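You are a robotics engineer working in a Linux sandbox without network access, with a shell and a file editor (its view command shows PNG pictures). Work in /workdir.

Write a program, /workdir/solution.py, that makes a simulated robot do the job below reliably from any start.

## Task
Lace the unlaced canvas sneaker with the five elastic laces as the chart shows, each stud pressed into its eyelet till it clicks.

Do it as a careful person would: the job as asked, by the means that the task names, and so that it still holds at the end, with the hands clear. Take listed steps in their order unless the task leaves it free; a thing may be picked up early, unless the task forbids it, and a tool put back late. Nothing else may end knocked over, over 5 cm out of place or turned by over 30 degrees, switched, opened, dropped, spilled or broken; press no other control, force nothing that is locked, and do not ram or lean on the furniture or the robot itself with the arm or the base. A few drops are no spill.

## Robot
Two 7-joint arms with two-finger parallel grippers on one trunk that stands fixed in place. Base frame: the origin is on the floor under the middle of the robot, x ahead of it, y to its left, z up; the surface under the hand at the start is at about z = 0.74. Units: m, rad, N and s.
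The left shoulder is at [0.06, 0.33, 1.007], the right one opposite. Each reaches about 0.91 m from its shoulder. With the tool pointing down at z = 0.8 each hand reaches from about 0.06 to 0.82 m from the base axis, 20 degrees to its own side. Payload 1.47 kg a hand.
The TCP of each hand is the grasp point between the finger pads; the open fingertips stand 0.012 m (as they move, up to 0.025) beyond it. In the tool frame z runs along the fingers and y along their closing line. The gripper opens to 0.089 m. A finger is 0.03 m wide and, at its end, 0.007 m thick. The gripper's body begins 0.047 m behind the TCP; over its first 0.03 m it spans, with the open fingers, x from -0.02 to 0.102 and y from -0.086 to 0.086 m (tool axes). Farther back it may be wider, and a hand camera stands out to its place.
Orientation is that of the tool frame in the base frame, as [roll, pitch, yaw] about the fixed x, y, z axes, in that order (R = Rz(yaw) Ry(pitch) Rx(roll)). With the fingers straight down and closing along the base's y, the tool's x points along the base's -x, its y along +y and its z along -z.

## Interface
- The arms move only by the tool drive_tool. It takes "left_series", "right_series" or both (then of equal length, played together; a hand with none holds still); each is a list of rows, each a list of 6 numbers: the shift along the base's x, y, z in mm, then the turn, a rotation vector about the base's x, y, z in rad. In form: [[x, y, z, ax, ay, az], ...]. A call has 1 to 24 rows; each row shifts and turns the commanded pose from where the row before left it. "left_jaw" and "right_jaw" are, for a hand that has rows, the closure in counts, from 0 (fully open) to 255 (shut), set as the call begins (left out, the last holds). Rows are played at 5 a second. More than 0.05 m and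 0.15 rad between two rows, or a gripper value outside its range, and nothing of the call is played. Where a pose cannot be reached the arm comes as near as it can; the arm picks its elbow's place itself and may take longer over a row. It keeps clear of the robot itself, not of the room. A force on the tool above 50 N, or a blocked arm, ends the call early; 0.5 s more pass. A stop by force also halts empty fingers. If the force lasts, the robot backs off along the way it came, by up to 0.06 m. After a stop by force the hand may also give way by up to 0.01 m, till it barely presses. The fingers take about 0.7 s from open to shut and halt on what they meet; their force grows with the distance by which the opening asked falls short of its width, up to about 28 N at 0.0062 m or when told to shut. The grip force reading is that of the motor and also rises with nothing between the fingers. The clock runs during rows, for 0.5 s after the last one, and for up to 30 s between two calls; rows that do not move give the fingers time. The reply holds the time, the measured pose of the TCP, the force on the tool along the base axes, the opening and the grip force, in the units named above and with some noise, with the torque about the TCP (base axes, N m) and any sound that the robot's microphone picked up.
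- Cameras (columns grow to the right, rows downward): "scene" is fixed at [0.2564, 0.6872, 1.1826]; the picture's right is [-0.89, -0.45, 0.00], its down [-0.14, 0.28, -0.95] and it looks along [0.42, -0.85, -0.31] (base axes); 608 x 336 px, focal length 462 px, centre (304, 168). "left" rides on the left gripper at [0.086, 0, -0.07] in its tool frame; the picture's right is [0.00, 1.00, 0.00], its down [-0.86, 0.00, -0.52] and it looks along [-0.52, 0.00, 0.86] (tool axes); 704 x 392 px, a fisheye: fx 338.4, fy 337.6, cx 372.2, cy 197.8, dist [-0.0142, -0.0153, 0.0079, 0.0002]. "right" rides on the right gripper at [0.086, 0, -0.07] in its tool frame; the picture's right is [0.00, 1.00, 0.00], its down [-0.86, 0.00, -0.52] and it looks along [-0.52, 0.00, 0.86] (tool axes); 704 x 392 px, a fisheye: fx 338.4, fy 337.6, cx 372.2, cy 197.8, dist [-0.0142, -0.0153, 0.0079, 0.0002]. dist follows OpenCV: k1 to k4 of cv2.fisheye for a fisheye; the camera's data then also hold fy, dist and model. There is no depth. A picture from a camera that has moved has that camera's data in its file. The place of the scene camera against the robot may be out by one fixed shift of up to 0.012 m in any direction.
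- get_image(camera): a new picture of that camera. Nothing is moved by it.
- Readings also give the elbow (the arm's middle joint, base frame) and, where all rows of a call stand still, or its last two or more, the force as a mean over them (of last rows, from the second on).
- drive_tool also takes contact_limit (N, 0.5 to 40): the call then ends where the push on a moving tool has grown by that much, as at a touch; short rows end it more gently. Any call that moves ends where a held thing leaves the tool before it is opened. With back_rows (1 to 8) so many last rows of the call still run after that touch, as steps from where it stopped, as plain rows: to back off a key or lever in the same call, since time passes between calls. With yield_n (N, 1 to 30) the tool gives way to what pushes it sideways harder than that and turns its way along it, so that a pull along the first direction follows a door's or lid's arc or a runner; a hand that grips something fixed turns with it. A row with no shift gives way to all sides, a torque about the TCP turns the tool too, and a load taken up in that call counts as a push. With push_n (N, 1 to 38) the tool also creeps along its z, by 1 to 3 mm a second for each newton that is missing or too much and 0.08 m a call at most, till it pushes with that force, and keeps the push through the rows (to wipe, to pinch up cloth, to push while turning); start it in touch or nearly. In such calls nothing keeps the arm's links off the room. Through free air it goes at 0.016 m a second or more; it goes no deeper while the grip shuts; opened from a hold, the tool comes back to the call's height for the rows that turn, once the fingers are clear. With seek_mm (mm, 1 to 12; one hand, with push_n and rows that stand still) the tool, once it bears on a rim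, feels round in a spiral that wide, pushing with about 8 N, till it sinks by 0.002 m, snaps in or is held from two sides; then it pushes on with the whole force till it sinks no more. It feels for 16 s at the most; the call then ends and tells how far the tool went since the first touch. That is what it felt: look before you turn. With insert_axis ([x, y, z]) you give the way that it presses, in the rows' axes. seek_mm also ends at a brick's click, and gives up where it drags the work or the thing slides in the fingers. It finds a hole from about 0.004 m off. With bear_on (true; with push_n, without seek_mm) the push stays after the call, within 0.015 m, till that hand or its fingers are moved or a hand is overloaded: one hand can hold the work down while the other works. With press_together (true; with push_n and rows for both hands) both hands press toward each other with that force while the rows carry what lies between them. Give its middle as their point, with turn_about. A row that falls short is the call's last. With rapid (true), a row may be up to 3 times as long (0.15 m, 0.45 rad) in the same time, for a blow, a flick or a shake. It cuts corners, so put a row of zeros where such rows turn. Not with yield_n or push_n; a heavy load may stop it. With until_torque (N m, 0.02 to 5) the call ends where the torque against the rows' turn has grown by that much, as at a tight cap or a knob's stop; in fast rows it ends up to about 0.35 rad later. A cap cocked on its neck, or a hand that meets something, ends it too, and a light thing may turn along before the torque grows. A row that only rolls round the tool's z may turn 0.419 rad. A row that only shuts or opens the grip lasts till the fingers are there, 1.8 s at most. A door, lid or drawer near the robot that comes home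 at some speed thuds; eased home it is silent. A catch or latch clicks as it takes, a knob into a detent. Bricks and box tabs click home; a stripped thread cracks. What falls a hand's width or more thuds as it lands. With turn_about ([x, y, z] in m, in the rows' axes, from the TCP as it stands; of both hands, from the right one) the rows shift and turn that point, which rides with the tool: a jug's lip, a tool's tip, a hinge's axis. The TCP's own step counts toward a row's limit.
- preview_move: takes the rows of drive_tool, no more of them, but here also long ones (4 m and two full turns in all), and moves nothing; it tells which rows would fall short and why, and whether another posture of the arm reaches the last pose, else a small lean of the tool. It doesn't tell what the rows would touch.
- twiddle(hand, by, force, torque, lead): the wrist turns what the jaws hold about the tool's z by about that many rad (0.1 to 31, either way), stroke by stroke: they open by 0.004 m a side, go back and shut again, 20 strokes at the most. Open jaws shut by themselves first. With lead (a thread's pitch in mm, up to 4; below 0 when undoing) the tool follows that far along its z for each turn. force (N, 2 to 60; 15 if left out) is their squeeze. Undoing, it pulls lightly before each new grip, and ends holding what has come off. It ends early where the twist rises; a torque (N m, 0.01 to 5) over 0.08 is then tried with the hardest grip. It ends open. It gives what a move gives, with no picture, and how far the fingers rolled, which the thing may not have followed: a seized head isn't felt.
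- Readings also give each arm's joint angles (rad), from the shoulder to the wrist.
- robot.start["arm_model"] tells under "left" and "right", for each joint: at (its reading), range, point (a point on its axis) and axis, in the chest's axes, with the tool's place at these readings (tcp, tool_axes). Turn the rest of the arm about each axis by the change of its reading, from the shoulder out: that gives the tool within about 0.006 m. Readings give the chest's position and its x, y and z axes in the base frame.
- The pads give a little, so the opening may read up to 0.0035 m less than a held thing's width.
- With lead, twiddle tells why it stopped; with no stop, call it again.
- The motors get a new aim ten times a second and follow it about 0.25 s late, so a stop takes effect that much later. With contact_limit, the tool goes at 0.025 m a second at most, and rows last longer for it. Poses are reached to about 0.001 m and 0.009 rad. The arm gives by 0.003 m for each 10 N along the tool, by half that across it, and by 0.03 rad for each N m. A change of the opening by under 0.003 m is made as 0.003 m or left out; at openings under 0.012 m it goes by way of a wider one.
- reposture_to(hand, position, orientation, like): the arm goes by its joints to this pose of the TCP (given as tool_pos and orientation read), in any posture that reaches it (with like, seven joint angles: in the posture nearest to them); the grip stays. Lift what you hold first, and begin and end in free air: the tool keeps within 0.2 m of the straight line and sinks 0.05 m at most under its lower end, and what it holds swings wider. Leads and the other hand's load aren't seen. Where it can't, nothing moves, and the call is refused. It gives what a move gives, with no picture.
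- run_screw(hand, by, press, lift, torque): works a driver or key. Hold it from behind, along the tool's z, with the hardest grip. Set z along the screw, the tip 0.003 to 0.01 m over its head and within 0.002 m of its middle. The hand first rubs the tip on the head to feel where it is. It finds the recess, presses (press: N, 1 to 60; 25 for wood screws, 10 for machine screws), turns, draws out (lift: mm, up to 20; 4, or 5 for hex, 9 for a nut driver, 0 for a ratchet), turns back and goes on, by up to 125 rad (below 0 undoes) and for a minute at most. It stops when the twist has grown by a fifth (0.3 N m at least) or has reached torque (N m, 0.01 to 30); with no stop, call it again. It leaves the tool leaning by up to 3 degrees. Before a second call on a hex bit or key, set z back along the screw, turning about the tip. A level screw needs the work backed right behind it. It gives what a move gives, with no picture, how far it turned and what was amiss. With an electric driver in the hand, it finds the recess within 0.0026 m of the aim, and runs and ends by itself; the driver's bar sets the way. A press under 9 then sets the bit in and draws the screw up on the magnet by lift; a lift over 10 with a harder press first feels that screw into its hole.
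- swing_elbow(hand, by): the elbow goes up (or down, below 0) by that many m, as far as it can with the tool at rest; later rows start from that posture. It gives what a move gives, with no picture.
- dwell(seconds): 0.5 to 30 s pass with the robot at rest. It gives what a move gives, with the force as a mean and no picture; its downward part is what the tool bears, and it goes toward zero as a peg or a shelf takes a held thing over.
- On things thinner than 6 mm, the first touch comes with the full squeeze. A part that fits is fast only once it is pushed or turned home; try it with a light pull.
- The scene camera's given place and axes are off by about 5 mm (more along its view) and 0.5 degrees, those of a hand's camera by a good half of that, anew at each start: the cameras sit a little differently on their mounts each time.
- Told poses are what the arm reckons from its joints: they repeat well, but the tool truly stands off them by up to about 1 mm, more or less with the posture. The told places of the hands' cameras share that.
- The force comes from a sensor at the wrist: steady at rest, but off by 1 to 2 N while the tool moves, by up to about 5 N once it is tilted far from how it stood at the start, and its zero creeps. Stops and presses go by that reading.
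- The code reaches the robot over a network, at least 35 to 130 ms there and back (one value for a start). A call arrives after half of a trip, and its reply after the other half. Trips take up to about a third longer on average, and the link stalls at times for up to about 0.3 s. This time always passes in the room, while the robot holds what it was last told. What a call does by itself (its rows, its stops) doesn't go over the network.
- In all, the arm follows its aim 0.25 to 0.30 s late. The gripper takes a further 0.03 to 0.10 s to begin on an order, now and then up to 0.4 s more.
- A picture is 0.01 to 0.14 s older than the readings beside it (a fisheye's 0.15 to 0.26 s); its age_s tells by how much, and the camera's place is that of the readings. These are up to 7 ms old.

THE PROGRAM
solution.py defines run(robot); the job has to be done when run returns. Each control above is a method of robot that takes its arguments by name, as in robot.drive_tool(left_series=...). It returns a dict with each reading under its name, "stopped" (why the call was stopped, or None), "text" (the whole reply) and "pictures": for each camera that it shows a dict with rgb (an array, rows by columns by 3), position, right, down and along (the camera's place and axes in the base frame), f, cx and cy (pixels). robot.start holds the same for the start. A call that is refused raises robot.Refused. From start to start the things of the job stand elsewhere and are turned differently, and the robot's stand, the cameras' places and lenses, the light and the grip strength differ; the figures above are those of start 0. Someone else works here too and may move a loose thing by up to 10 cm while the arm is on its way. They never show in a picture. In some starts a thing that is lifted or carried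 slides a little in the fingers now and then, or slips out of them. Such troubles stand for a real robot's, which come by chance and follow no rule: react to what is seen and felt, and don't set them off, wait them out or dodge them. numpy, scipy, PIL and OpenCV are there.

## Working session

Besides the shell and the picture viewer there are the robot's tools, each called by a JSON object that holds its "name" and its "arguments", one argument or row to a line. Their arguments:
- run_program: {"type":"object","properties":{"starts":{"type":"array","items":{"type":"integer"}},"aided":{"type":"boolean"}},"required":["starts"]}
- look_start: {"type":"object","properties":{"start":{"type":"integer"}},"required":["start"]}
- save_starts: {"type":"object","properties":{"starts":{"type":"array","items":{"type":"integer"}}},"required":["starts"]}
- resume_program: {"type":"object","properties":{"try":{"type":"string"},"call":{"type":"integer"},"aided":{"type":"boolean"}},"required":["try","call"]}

Start 0 reads:
time_s: 0.0
left_tool_pos: [0.3931, 0.2444, 1.0746]
left_orientation: [-3.141, 0.0, 3.141]
left_wrist_force: [0.0, 0.0, 0.0]
left_torque: [0.0, 0.0, 0.0]
left_finger_gap: 0.0887
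left_grasp_force: 0.1
left_joint angles: [0.616, -0.48, -0.281, 2.168, -0.129, 1.438, -2.758]
left_elbow: [-0.0058, 0.3941, 1.2901]
right_tool_pos: [0.4896, -0.1996, 0.9944]
right_orientation: [-3.142, 0.0, -3.14]
right_wrist_force: [0.0, 0.0, 0.0]
right_torque: [0.0, 0.0, 0.0]
right_finger_gap: 0.0887
right_grasp_force: 0.0
right_joint angles: [1.264, -0.145, -0.922, 2.054, -0.124, 1.178, -2.747]
right_elbow: [0.0971, -0.3531, 1.3022]
chest position: [0.0001, -0.0001, 1.0071]
chest axes: [[1.0, -0.0002, 0.0], [0.0002, 1.0, 0.0], [0.0, 0.0, 1.0]]
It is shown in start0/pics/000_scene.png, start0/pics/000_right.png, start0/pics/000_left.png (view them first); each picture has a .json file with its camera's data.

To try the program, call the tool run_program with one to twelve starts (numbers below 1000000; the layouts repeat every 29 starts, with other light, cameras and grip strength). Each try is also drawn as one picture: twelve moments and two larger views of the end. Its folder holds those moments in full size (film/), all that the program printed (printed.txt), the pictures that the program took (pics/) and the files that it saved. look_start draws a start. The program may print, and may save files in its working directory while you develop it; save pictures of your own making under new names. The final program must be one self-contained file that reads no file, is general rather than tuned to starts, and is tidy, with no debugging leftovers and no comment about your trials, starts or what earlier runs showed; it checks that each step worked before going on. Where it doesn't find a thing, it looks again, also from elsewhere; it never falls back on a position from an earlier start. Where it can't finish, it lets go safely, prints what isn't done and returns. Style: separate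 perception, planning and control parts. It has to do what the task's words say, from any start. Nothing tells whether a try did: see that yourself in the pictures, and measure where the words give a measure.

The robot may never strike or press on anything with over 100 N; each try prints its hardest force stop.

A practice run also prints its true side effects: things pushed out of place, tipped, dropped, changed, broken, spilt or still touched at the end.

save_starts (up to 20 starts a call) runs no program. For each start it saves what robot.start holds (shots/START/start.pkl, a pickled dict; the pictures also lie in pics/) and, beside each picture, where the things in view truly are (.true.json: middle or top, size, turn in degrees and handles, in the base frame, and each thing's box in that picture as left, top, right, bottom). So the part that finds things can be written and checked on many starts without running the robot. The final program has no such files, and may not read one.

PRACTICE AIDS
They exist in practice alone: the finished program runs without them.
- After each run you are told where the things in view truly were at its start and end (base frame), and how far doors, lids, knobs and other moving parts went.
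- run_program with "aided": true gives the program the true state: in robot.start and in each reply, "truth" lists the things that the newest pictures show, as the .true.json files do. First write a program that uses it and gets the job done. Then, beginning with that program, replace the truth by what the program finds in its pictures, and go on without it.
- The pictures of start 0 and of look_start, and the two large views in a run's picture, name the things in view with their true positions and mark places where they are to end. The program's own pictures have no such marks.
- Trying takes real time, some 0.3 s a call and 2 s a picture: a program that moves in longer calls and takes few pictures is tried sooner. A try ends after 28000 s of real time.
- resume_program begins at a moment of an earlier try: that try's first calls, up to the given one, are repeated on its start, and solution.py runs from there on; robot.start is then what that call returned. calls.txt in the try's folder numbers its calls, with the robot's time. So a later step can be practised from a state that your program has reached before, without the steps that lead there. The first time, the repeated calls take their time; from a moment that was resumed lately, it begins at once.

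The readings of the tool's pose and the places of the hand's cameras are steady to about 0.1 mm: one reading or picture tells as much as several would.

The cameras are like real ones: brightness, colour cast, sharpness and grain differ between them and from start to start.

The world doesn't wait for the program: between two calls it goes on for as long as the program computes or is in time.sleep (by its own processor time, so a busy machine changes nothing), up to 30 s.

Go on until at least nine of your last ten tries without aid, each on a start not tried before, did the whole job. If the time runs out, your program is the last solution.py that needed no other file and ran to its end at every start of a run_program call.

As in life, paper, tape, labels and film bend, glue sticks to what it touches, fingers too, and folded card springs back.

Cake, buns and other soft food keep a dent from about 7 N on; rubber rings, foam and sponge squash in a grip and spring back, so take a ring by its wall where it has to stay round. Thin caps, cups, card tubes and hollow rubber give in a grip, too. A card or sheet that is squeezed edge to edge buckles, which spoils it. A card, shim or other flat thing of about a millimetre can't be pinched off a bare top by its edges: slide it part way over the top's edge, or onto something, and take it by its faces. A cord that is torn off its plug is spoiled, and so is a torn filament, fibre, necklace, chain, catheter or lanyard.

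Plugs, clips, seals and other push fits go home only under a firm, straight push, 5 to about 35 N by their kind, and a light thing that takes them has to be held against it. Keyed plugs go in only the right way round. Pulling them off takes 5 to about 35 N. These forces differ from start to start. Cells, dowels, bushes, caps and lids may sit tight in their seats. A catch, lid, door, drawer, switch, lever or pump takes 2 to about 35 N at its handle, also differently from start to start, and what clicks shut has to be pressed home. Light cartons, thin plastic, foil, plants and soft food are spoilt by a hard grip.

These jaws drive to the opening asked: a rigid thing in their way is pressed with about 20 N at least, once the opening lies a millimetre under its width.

```bash
cd /workdir; ls -laR . | head -50; cat start0/pics/*.json; nproc; free -g; python3 -c "import cv2, scipy, numpy; print(cv2.__version__, scipy.__version__, numpy.__version__)"; pip list 2>/dev/null
```

```text
.:
total 16
drwxr-xr-x  4 agent agent 4096 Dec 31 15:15 .
drwxr-xr-x 22 root  root  4096 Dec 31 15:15 ..
drwxr-xr-x  2 agent agent 4096 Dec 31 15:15 pics
drwxr-xr-x  3 agent agent 4096 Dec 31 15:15 start0

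./pics:
total 8
drwxr-xr-x 2 agent agent 4096 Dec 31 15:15 .
drwxr-xr-x 4 agent agent 4096 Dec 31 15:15 ..

./start0:
total 12
drwxr-xr-x 3 agent agent 4096 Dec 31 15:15 .
drwxr-xr-x 4 agent agent 4096 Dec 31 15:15 ..
drwxr-xr-x 2 agent agent 4096 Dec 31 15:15 pics

./start0/pics:
total 1028
drwxr-xr-x 2 agent agent   4096 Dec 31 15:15 .
drwxr-xr-x 3 agent agent   4096 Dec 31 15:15 ..
-rw-r--r-- 1 agent agent    273 Jan  1  1970 000_left.json
-rw-r--r-- 1 agent agent 325207 Jan  1  1970 000_left.png
-rw-r--r-- 1 agent agent    274 Jan  1  1970 000_right.json
-rw-r--r-- 1 agent agent 409469 Jan  1  1970 000_right.png
-rw-r--r-- 1 agent agent    196 Jan  1  1970 000_scene.json
-rw-r--r-- 1 agent agent 294549 Jan  1  1970 000_scene.png
{"position": [0.3069, 0.2439, 1.1446], "right": [-0.0004, 1.0, -0.003], "down": [0.8556, 0.0019, 0.5177], "along": [0.5177, -0.0024, -0.8556], "f": 338.4, "cx": 372.2, "cy": 197.8, "fy": 337.6, "dist": [-0.0142, -0.0153, 0.0079, 0.0002], "model": "fisheye", "age_s": 0.233}{"position": [0.4022, -0.1998, 1.0642], "right": [-0.0007, 1.0, -0.003], "down": [0.8559, 0.0022, 0.5172], "along": [0.5172, -0.0022, -0.8559], "f": 338.4, "cx": 372.2, "cy": 197.8, "fy": 337.6, "dist": [-0.0142, -0.0153, 0.0079, 0.0002], "model": "fisheye", "age_s": 0.224}{"position": [0.2564, 0.6872, 1.1826], "right": [-0.8945, -0.447, 0.0], "down": [-0.1393, 0.2788, -0.9502], "along": [0.4248, -0.85, -0.3117], "f": 461.6, "cx": 304.0, "cy": 168.0, "age_s": 0.027}2
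               total        used        free      shared  buff/cache   available
Mem:               3           0           3           0           0           3
Swap:              0           0           0
4.12.0 1.16.1 2.3.5
```

View /workdir/start0/pics/000_scene.png

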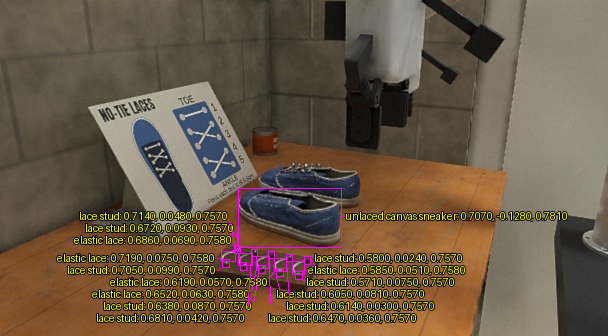

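View /workdir/start0/pics/000_right.png

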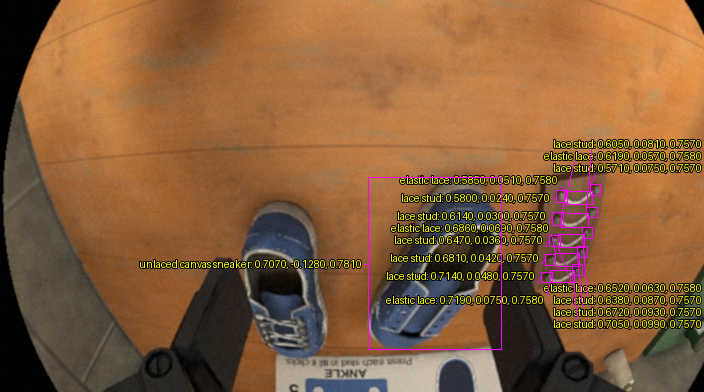

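View /workdir/start0/pics/000_left.png

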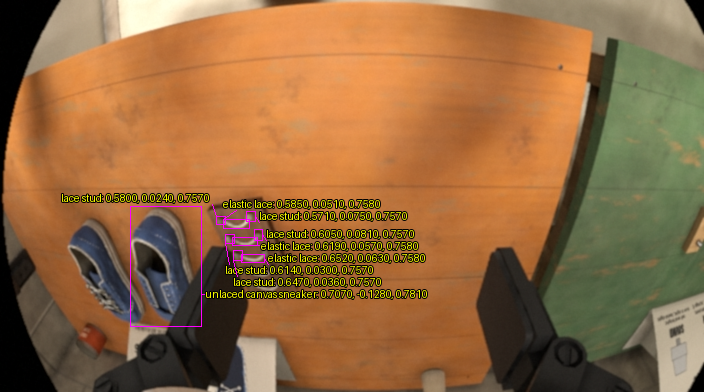

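{"name": "save_starts", "arguments": {
  "starts": [0,1,2,3,4,5,6,7,8,9,10,11,12,13,14,15,16,17,18,19]
}}

```text
shots/0: start.pkl, pics/000_scene.true.json, pics/000_right.true.json, pics/000_left.true.json
shots/1: start.pkl, pics/000_scene.true.json, pics/000_right.true.json, pics/000_left.true.json
shots/2: start.pkl, pics/000_scene.true.json, pics/000_right.true.json, pics/000_left.true.json
shots/3: start.pkl, pics/000_scene.true.json, pics/000_right.true.json, pics/000_left.true.json
shots/4: start.pkl, pics/000_scene.true.json, pics/000_right.true.json, pics/000_left.true.json
shots/5: start.pkl, pics/000_scene.true.json, pics/000_right.true.json, pics/000_left.true.json
shots/6: start.pkl, pics/000_scene.true.json, pics/000_right.true.json, pics/000_left.true.json
shots/7: start.pkl, pics/000_scene.true.json, pics/000_right.true.json, pics/000_left.true.json
shots/8: start.pkl, pics/000_scene.true.json, pics/000_right.true.json, pics/000_left.true.json
shots/9: start.pkl, pics/000_scene.true.json, pics/000_right.true.json, pics/000_left.true.json
shots/10: start.pkl, pics/000_scene.true.json, pics/000_right.true.json, pics/000_left.true.json
shots/11: start.pkl, pics/000_scene.true.json, pics/000_right.true.json, pics/000_left.true.json
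shots/12: start.pkl, pics/000_scene.true.json, pics/000_right.true.json, pics/000_left.true.json
shots/13: start.pkl, pics/000_scene.true.json, pics/000_right.true.json, pics/000_left.true.json
shots/14: start.pkl, pics/000_scene.true.json, pics/000_right.true.json, pics/000_left.true.json
shots/15: start.pkl, pics/000_scene.true.json, pics/000_right.true.json, pics/000_left.true.json
shots/16: start.pkl, pics/000_scene.true.json, pics/000_right.true.json, pics/000_left.true.json
shots/17: start.pkl, pics/000_scene.true.json, pics/000_right.true.json, pics/000_left.true.json
shots/18: start.pkl, pics/000_scene.true.json, pics/000_right.true.json, pics/000_left.true.json
shots/19: start.pkl, pics/000_scene.true.json, pics/000_right.true.json, pics/000_left.true.json
```

{"name": "save_starts", "arguments": {
  "starts": [20,21,22,23,24,25,26,27,28]
}}

```text
shots/20: start.pkl, pics/000_scene.true.json, pics/000_right.true.json, pics/000_left.true.json
shots/21: start.pkl, pics/000_scene.true.json, pics/000_right.true.json, pics/000_left.true.json
shots/22: start.pkl, pics/000_scene.true.json, pics/000_right.true.json, pics/000_left.true.json
shots/23: start.pkl, pics/000_scene.true.json, pics/000_right.true.json, pics/000_left.true.json
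shots/24: start.pkl, pics/000_scene.true.json, pics/000_right.true.json, pics/000_left.true.json
shots/25: start.pkl, pics/000_scene.true.json, pics/000_right.true.json, pics/000_left.true.json
shots/26: start.pkl, pics/000_scene.true.json, pics/000_right.true.json, pics/000_left.true.json
shots/27: start.pkl, pics/000_scene.true.json, pics/000_right.true.json, pics/000_left.true.json
shots/28: start.pkl, pics/000_scene.true.json, pics/000_right.true.json, pics/000_left.true.json
```

```bash
cd /workdir; ls shots/0 shots/0/pics; cat shots/0/pics/000_scene.true.json; echo; python3 -c "
import pickle
s=pickle.load(open('shots/0/start.pkl','rb'))
for k,v in s.items():
    if k=='pictures':
        for c,p in v.items(): print(c,{a:(b if a!='rgb' else b.shape) for a,b in p.items()})
    else: print(k,repr(v))
"
```

```text
shots/0:
pics
start.pkl

shots/0/pics:
000_left.json
000_left.png
000_left.true.json
000_right.json
000_right.png
000_right.true.json
000_scene.json
000_scene.png
000_scene.true.json
{"time_s": 0.0, "things": [{"name": "elastic lace", "centre": [0.585, 0.051, 0.758], "corners": [[0.586, 0.03, 0.758], [0.582, 0.068, 0.758], [0.571, 0.075, 0.759], [0.58, 0.024, 0.759]], "top_z": 0.759, "box": [292, 261, 304, 274]}, {"name": "lace stud", "centre": [0.571, 0.075, 0.757], "size": [0.012, 0.012, 0.017], "yaw": -80.0, "tilt": 0, "foot_top_z": [0.748, 0.766], "box": [295, 271, 302, 279]}, {"name": "lace stud", "centre": [0.58, 0.024, 0.757], "size": [0.012, 0.012, 0.017], "yaw": -80.0, "tilt": 0, "foot_top_z": [0.748, 0.766], "box": [304, 256, 310, 264]}, {"name": "elastic lace", "centre": [0.619, 0.057, 0.758], "corners": [[0.619, 0.036, 0.758], [0.615, 0.074, 0.758], [0.605, 0.081, 0.759], [0.614, 0.03, 0.759]], "top_z": 0.759, "box": [274, 258, 286, 271]}, {"name":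 "lace stud", "centre": [0.605, 0.081, 0.757], "size": [0.012, 0.012, 0.017], "yaw": -80.0, "tilt": 0, "foot_top_z": [0.748, 0.766], "box": [276, 268, 283, 276]}, {"name": "lace stud", "centre": [0.614, 0.03, 0.757], "size": [0.012, 0.012, 0.017], "yaw": -80.0, "tilt": 0, "foot_top_z": [0.748, 0.766], "box": [286, 254, 292, 261]}, {"name": "elastic lace", "centre": [0.652, 0.063, 0.758], "corners": [[0.653, 0.042, 0.758], [0.649, 0.08, 0.758], [0.638, 0.087, 0.759], [0.647, 0.036, 0.759]], "top_z": 0.759, "box": [256, 256, 269, 268]}, {"name": "lace stud", "centre": [0.638, 0.087, 0.757], "size": [0.012, 0.012, 0.017], "yaw": -80.0, "tilt": 0, "foot_top_z": [0.748, 0.766], "box": [258, 265, 265, 273]}, {"name": "lace stud", "centre": [0.647, 0.036, 0.757], "size": [0.012, 0.012, 0.017], "yaw": -80.0, "tilt": 0, "foot_top_z": [0.748, 0.766], "box": [268, 251, 274, 258]}, {"name": "elastic lace", "centre": [0.686, 0.069, 0.758], "corners": [[0.686, 0.048, 0.758], [0.682, 0.086, 0.758], [0.672, 0.093, 0.759], [0.681, 0.042, 0.759]], "top_z": 0.759, "box": [238, 253, 252, 265]}, {"name": "lace stud", "centre": [0.672, 0.093, 0.757], "size": [0.012, 0.012, 0.017], "yaw": -80.0, "tilt": 0, "foot_top_z": [0.748, 0.766], "box": [240, 262, 246, 270]}, {"name": "lace stud", "centre": [0.681, 0.042, 0.757], "size": [0.012, 0.012, 0.017], "yaw": -80.0, "tilt": 0, "foot_top_z": [0.748, 0.766], "box": [251, 249, 257, 256]}, {"name": "elastic lace", "centre": [0.719, 0.075, 0.758], "corners": [[0.72, 0.055, 0.758], [0.716, 0.092, 0.758], [0.705, 0.099, 0.759], [0.714, 0.048, 0.759]], "top_z": 0.759, "box": [221, 251, 235, 261]}, {"name": "lace stud", "centre": [0.705, 0.099, 0.757], "size": [0.012, 0.012, 0.017], "yaw": -80.0, "tilt": 0, "foot_top_z": [0.748, 0.766], "box": [222, 259,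 229, 267]}, {"name": "lace stud", "centre": [0.714, 0.048, 0.757], "size": [0.012, 0.012, 0.017], "yaw": -80.0, "tilt": 0, "foot_top_z": [0.748, 0.766], "box": [234, 246, 240, 253]}, {"name": "unlaced canvas sneaker", "centre": [0.707, -0.128, 0.781], "size": [0.104, 0.282, 0.082], "yaw": -106.0, "tilt": 0, "foot_top_z": [0.74, 0.822], "box": [238, 188, 341, 247]}]}
stopped None
text 'time_s: 0.0\nleft_tool_pos: [0.3931, 0.2444, 1.0746]\nleft_orientation: [-3.141, 0.0, 3.141]\nleft_wrist_force: [0.0, 0.0, 0.0]\nleft_torque: [0.0, 0.0, 0.0]\nleft_finger_gap: 0.0887\nleft_grasp_force: 0.1\nleft_joint angles: [0.616, -0.48, -0.281, 2.168, -0.129, 1.438, -2.758]\nleft_elbow: [-0.0058, 0.3941, 1.2901]\nright_tool_pos: [0.4896, -0.1996, 0.9944]\nright_orientation: [-3.142, 0.0, -3.14]\nright_wrist_force: [0.0, 0.0, 0.0]\nright_torque: [0.0, 0.0, 0.0]\nright_finger_gap: 0.0887\nright_grasp_force: 0.0\nright_joint angles: [1.264, -0.145, -0.922, 2.054, -0.124, 1.178, -2.747]\nright_elbow: [0.0971, -0.3531, 1.3022]\nchest position: [0.0001, -0.0001, 1.0071]\nchest axes: [[1.0, -0.0002, 0.0], [0.0002, 1.0, 0.0], [0.0, 0.0, 1.0]]'
time_s 0.0
left_tool_pos [0.3931, 0.2444, 1.0746]
left_orientation [-3.141, 0.0, 3.141]
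left_wrist_force [0.0, 0.0, 0.0]
left_torque [0.0, 0.0, 0.0]
left_finger_gap 0.0887
left_grasp_force 0.1
left_joint angles [0.616, -0.48, -0.281, 2.168, -0.129, 1.438, -2.758]
left_elbow [-0.0058, 0.3941, 1.2901]
right_tool_pos [0.4896, -0.1996, 0.9944]
right_orientation [-3.142, 0.0, -3.14]
right_wrist_force [0.0, 0.0, 0.0]
right_torque [0.0, 0.0, 0.0]
right_finger_gap 0.0887
right_grasp_force 0.0
right_joint angles [1.264, -0.145, -0.922, 2.054, -0.124, 1.178, -2.747]
right_elbow [0.0971, -0.3531, 1.3022]
chest position [0.0001, -0.0001, 1.0071]
chest axes [[1.0, -0.0002, 0.0], [0.0002, 1.0, 0.0], [0.0, 0.0, 1.0]]
scene {'position': array([0.2564, 0.6872, 1.1826]), 'right': array([-0.8945, -0.447 ,  0.    ]), 'down': array([-0.1393,  0.2788, -0.9502]), 'along': array([ 0.4248, -0.85  , -0.3117]), 'f': 461.6, 'cx': 304.0, 'cy': 168.0, 'age_s': 0.027, 'rgb': (336, 608, 3)}
right {'position': array([ 0.4022, -0.1998,  1.0642]), 'right': array([-7.e-04,  1.e+00, -3.e-03]), 'down': array([0.8559, 0.0022, 0.5172]), 'along': array([ 0.5172, -0.0022, -0.8559]), 'f': 338.4, 'cx': 372.2, 'cy': 197.8, 'fy': 337.6, 'dist': array([-0.0142, -0.0153,  0.0079,  0.0002]), 'model': 'fisheye', 'age_s': 0.224, 'rgb': (392, 704, 3)}
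left {'position': array([0.3069, 0.2439, 1.1446]), 'right': array([-4.e-04,  1.e+00, -3.e-03]), 'down': array([0.8556, 0.0019, 0.5177]), 'along': array([ 0.5177, -0.0024, -0.8556]), 'f': 338.4, 'cx': 372.2, 'cy': 197.8, 'fy': 337.6, 'dist': array([-0.0142, -0.0153,  0.0079,  0.0002]), 'model': 'fisheye', 'age_s': 0.233, 'rgb': (392, 704, 3)}
arm_model {'left': {'at': [0.61558, -0.48031, -0.28013, 2.16787, -0.12915, 1.4385, -2.75849], 'range': [[-3.05433, 3.05433], [-2.02458, 2.05949], [-3.05433, 3.05433], [-0.05236, 3.15905], [-3.05433, 3.05433], [-1.65806, 3.10669], [-3.05433, 3.05433]], 'point': [[0.06, 0.33, 0.0], [0.06, 0.33, 0.0], [-0.0506, 0.4082, 0.2598], [-0.0056, 0.3942, 0.2832], [0.3224, 0.2729, 0.3144], [0.3224, 0.2729, 0.3144], [0.393, 0.2445, 0.2174]], 'axis': [[0.0, 0.0, -1.0], [0.5774, 0.8165, 0.0], [0.3773, -0.2668, -0.8868], [0.3546, 0.9262, -0.1278], [-0.9196, 0.3702, 0.1313], [0.3734, 0.9277, -0.0001], [-0.0005, 0.0003, 1.0]], 'slides': [False, False, False, False, False, False, False], 'tcp': [0.3931, 0.2444, 0.0676], 'tool_axes': [[-1.0, -0.0004, -0.0005], [-0.0004, 1.0, -0.0003], [0.0005, -0.0003, -1.0]]}, 'right': {'at': [1.26414, -0.14434, -0.92206, 2.0546, -0.12427, 1.17775, -2.74785], 'range': [[-3.05433, 3.05433], [-2.02458, 2.05949], [-3.05433, 3.05433], [-0.05236, 3.15905], [-3.05433, 3.05433], [-1.65806, 3.10669], [-3.05433, 3.05433]], 'point': [[0.06, -0.33, 0.0], [0.06, -0.33, 0.0], [0.0473, -0.3702, 0.29], [0.0966, -0.3529, 0.2945], [0.4195, -0.2287, 0.2342], [0.4195, -0.2287, 0.2342], [0.4896, -0.1995, 0.1372]], 'axis': [[0.0, 0.0, 1.0], [-0.9533, 0.3019, 0.0], [-0.0434, -0.1371, 0.9896], [-0.3379, 0.9342, 0.1146], [0.8524, 0.3554, -0.3835], [-0.3848, 0.923, 0.0], [-0.0005, -0.0002, -1.0]], 'slides': [False, False, False, False, False, False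, False], 'tcp': [0.4895, -0.1995, -0.0126], 'tool_axes': [[-1.0, -0.0012, 0.0005], [-0.0012, 1.0, -0.0002], [-0.0005, -0.0002, -1.0]]}}
```

```bash
cd /workdir; mkdir -p dev; cat > dev/mont.py <<'E'
import pickle,cv2,numpy as np,sys
def load(i): return pickle.load(open(f'/workdir/shots/{i}/start.pkl','rb'))
if __name__=='__main__':
  for cam in ['scene','right','left']:
    for b in range(0,29,12):
        ims=[]
        for i in range(b,min(b+12,29)):
            im=load(i)['pictures'][cam]['rgb'][:,:,::-1].copy()
            cv2.putText(im,str(i),(5,25),0,0.9,(0,255,255),2)
            ims.append(im)
        while len(ims)%3: ims.append(np.zeros_like(ims[0]))
        cv2.imwrite(f'/workdir/dev/m_{cam}_{b}.jpg',np.vstack([np.hstack(ims[k:k+3]) for k in range(0,len(ims),3)]))
E
python3 dev/mont.py; python3 - <<'E'
import json,pickle
for i in range(29):
    th={}
    for c in ['scene','right','left']:
        t=json.load(open(f'/workdir/shots/{i}/pics/000_{c}.true.json'))['things']
        if len(t)>len(th): th=t
    s=pickle.load(open(f'/workdir/shots/{i}/start.pkl','rb'))
    sh=[t for t in th if 'sneaker' in t['name']]
    st=[t for t in th if 'stud' in t['name']]
    import numpy as np
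    print(i,[(t['centre'],t['size'],t['yaw'],t['foot_top_z'][0]) for t in sh],len(st),np.mean([t['centre'] for t in st],0).round(3),st[0]['yaw'], round(np.linalg.norm(np.array(st[0]['centre'])-st[1]['centre']),3), s['left_tool_pos'],s['right_tool_pos'])
E
```

```text
0 [([0.707, -0.128, 0.781], [0.104, 0.282, 0.082], -106.0, 0.74)] 10 [0.643 0.062 0.757] -80.0 0.052 [0.3931, 0.2444, 1.0746] [0.4896, -0.1996, 0.9944]
1 [([0.662, -0.073, 0.781], [0.104, 0.282, 0.082], -83.0, 0.74)] 10 [0.718 0.094 0.757] -98.0 0.051 [0.3895, 0.2503, 1.0631] [0.4339, -0.1615, 0.9997]
2 [([0.648, -0.087, 0.781], [0.104, 0.282, 0.082], -72.0, 0.74)] 8 [0.678 0.1   0.757] -96.0 0.051 [0.419, 0.1966, 1.0804] [0.3718, -0.1234, 1.0867]
3 [] 10 [0.715 0.114 0.757] -60.0 0.052 [0.4324, 0.1677, 1.0143] [0.4239, -0.1853, 1.0433]
4 [([0.653, -0.092, 0.781], [0.104, 0.282, 0.082], -78.0, 0.74)] 10 [0.676 0.099 0.757] -113.0 0.052 [0.4442, 0.239, 1.0345] [0.4455, -0.1248, 1.0053]
5 [([0.637, -0.097, 0.781], [0.104, 0.282, 0.082], -112.0, 0.74)] 10 [0.674 0.11  0.757] -93.0 0.052 [0.4016, 0.2296, 1.0355] [0.3769, -0.1059, 1.0711]
6 [([0.678, -0.114, 0.781], [0.104, 0.282, 0.082], -85.0, 0.74)] 10 [0.67  0.118 0.757] -58.0 0.052 [0.4044, 0.2244, 1.0424] [0.4239, -0.1858, 1.0228]
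7 [] 10 [0.62  0.098 0.757] -124.0 0.052 [0.4247, 0.1836, 1.0184] [0.4235, -0.1871, 1.0567]
8 [([0.668, -0.056, 0.781], [0.104, 0.282, 0.082], -86.0, 0.74)] 10 [0.688 0.122 0.757] -87.0 0.052 [0.4148, 0.2057, 1.0234] [0.4227, -0.1893, 1.0311]
9 [([0.684, -0.093, 0.781], [0.104, 0.282, 0.082], -96.0, 0.74)] 10 [0.683 0.103 0.757] -91.0 0.052 [0.4393, 0.2485, 1.0139] [0.447, -0.1195, 0.9935]
10 [] 10 [0.564 0.072 0.757] -78.0 0.052 [0.5677, 0.3061, 1.0185] [0.4316, -0.1663, 1.01]
11 [] 10 [0.713 0.113 0.757] -102.0 0.051 [0.4288, 0.1755, 1.0098] [0.3788, -0.0998, 1.0905]
12 [] 10 [0.625 0.095 0.757] -97.0 0.052 [0.492, 0.2076, 0.9999] [0.4408, -0.1406, 1.0015]
13 [] 10 [0.679 0.11  0.757] -121.0 0.052 [0.4299, 0.2433, 1.0013] [0.4336, -0.1637, 1.0641]
14 [([0.67, -0.046, 0.781], [0.104, 0.282, 0.082], -91.0, 0.74)] 10 [0.655 0.122 0.757] -89.0 0.052 [0.3951, 0.2412, 1.0397] [0.4451, -0.1263, 0.9914]
15 [([0.632, -0.117, 0.781], [0.104, 0.282, 0.082], -117.0, 0.74)] 9 [0.65  0.069 0.757] -94.0 0.051 [0.4212, 0.1913, 1.0594] [0.421, -0.1922, 1.0706]
16 [([0.656, -0.129, 0.781], [0.104, 0.282, 0.082], -93.0, 0.74)] 10 [0.606 0.024 0.757] -95.0 0.052 [0.4284, 0.175, 1.0525] [0.4459, -0.124, 1.0377]
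17 [([0.674, -0.13, 0.781], [0.104, 0.282, 0.082], -112.0, 0.74), ([0.74, -0.311, 0.781], [0.104, 0.282, 0.082], -94.0, 0.74)] 7 [0.696 0.057 0.757] -89.0 0.052 [0.3983, 0.2368, 1.0791] [0.4458, -0.1223, 1.031]
18 [] 9 [0.694 0.093 0.757] -90.0 0.052 [0.432, 0.166, 1.0268] [0.367, -0.1368, 1.0764]
19 [] 10 [0.617 0.084 0.757] -108.0 0.052 [0.4091, 0.2168, 1.0736] [0.3727, -0.1217, 1.0746]
20 [] 10 [0.608 0.08  0.757] -62.0 0.052 [0.4312, 0.1679, 1.0159] [0.4272, -0.1794, 1.0535]
21 [([0.673, -0.108, 0.781], [0.104, 0.282, 0.082], -103.0, 0.74)] 10 [0.634 0.108 0.757] -74.0 0.052 [0.4019, 0.2294, 1.0567] [0.4335, -0.1638, 1.0606]
22 [([0.65, -0.098, 0.781], [0.104, 0.282, 0.082], -90.0, 0.74)] 10 [0.716 0.108 0.757] -99.0 0.052 [0.4043, 0.2262, 1.053] [0.4427, -0.1354, 0.9941]
23 [([0.69, -0.074, 0.781], [0.104, 0.282, 0.082], -94.0, 0.74)] 10 [0.652 0.066 0.757] -93.0 0.052 [0.3958, 0.2397, 1.0994] [0.4371, -0.1542, 1.0416]
24 [([0.646, -0.07, 0.781], [0.104, 0.282, 0.082], -100.0, 0.74)] 10 [0.671 0.116 0.757] -80.0 0.052 [0.568, 0.3474, 1.0355] [0.4393, -0.1465, 1.0412]
25 [] 10 [0.551 0.073 0.757] -57.0 0.052 [0.4251, 0.1827, 1.0242] [0.4313, -0.1674, 1.0227]
26 [([0.632, -0.109, 0.781], [0.104, 0.282, 0.082], -110.0, 0.74)] 5 [0.721 0.088 0.757] -109.0 0.034 [0.4263, 0.1797, 1.0818] [0.3788, -0.0991, 1.0808]
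27 [] 10 [0.708 0.022 0.757] -61.0 0.051 [0.416, 0.2031, 1.0588] [0.3792, -0.0995, 1.0916]
28 [([0.642, -0.074, 0.781], [0.104, 0.282, 0.082], -95.0, 0.74)] 10 [0.638 0.08  0.757] -103.0 0.052 [0.3989, 0.2342, 1.0383] [0.4478, -0.1144, 1.0013]
```

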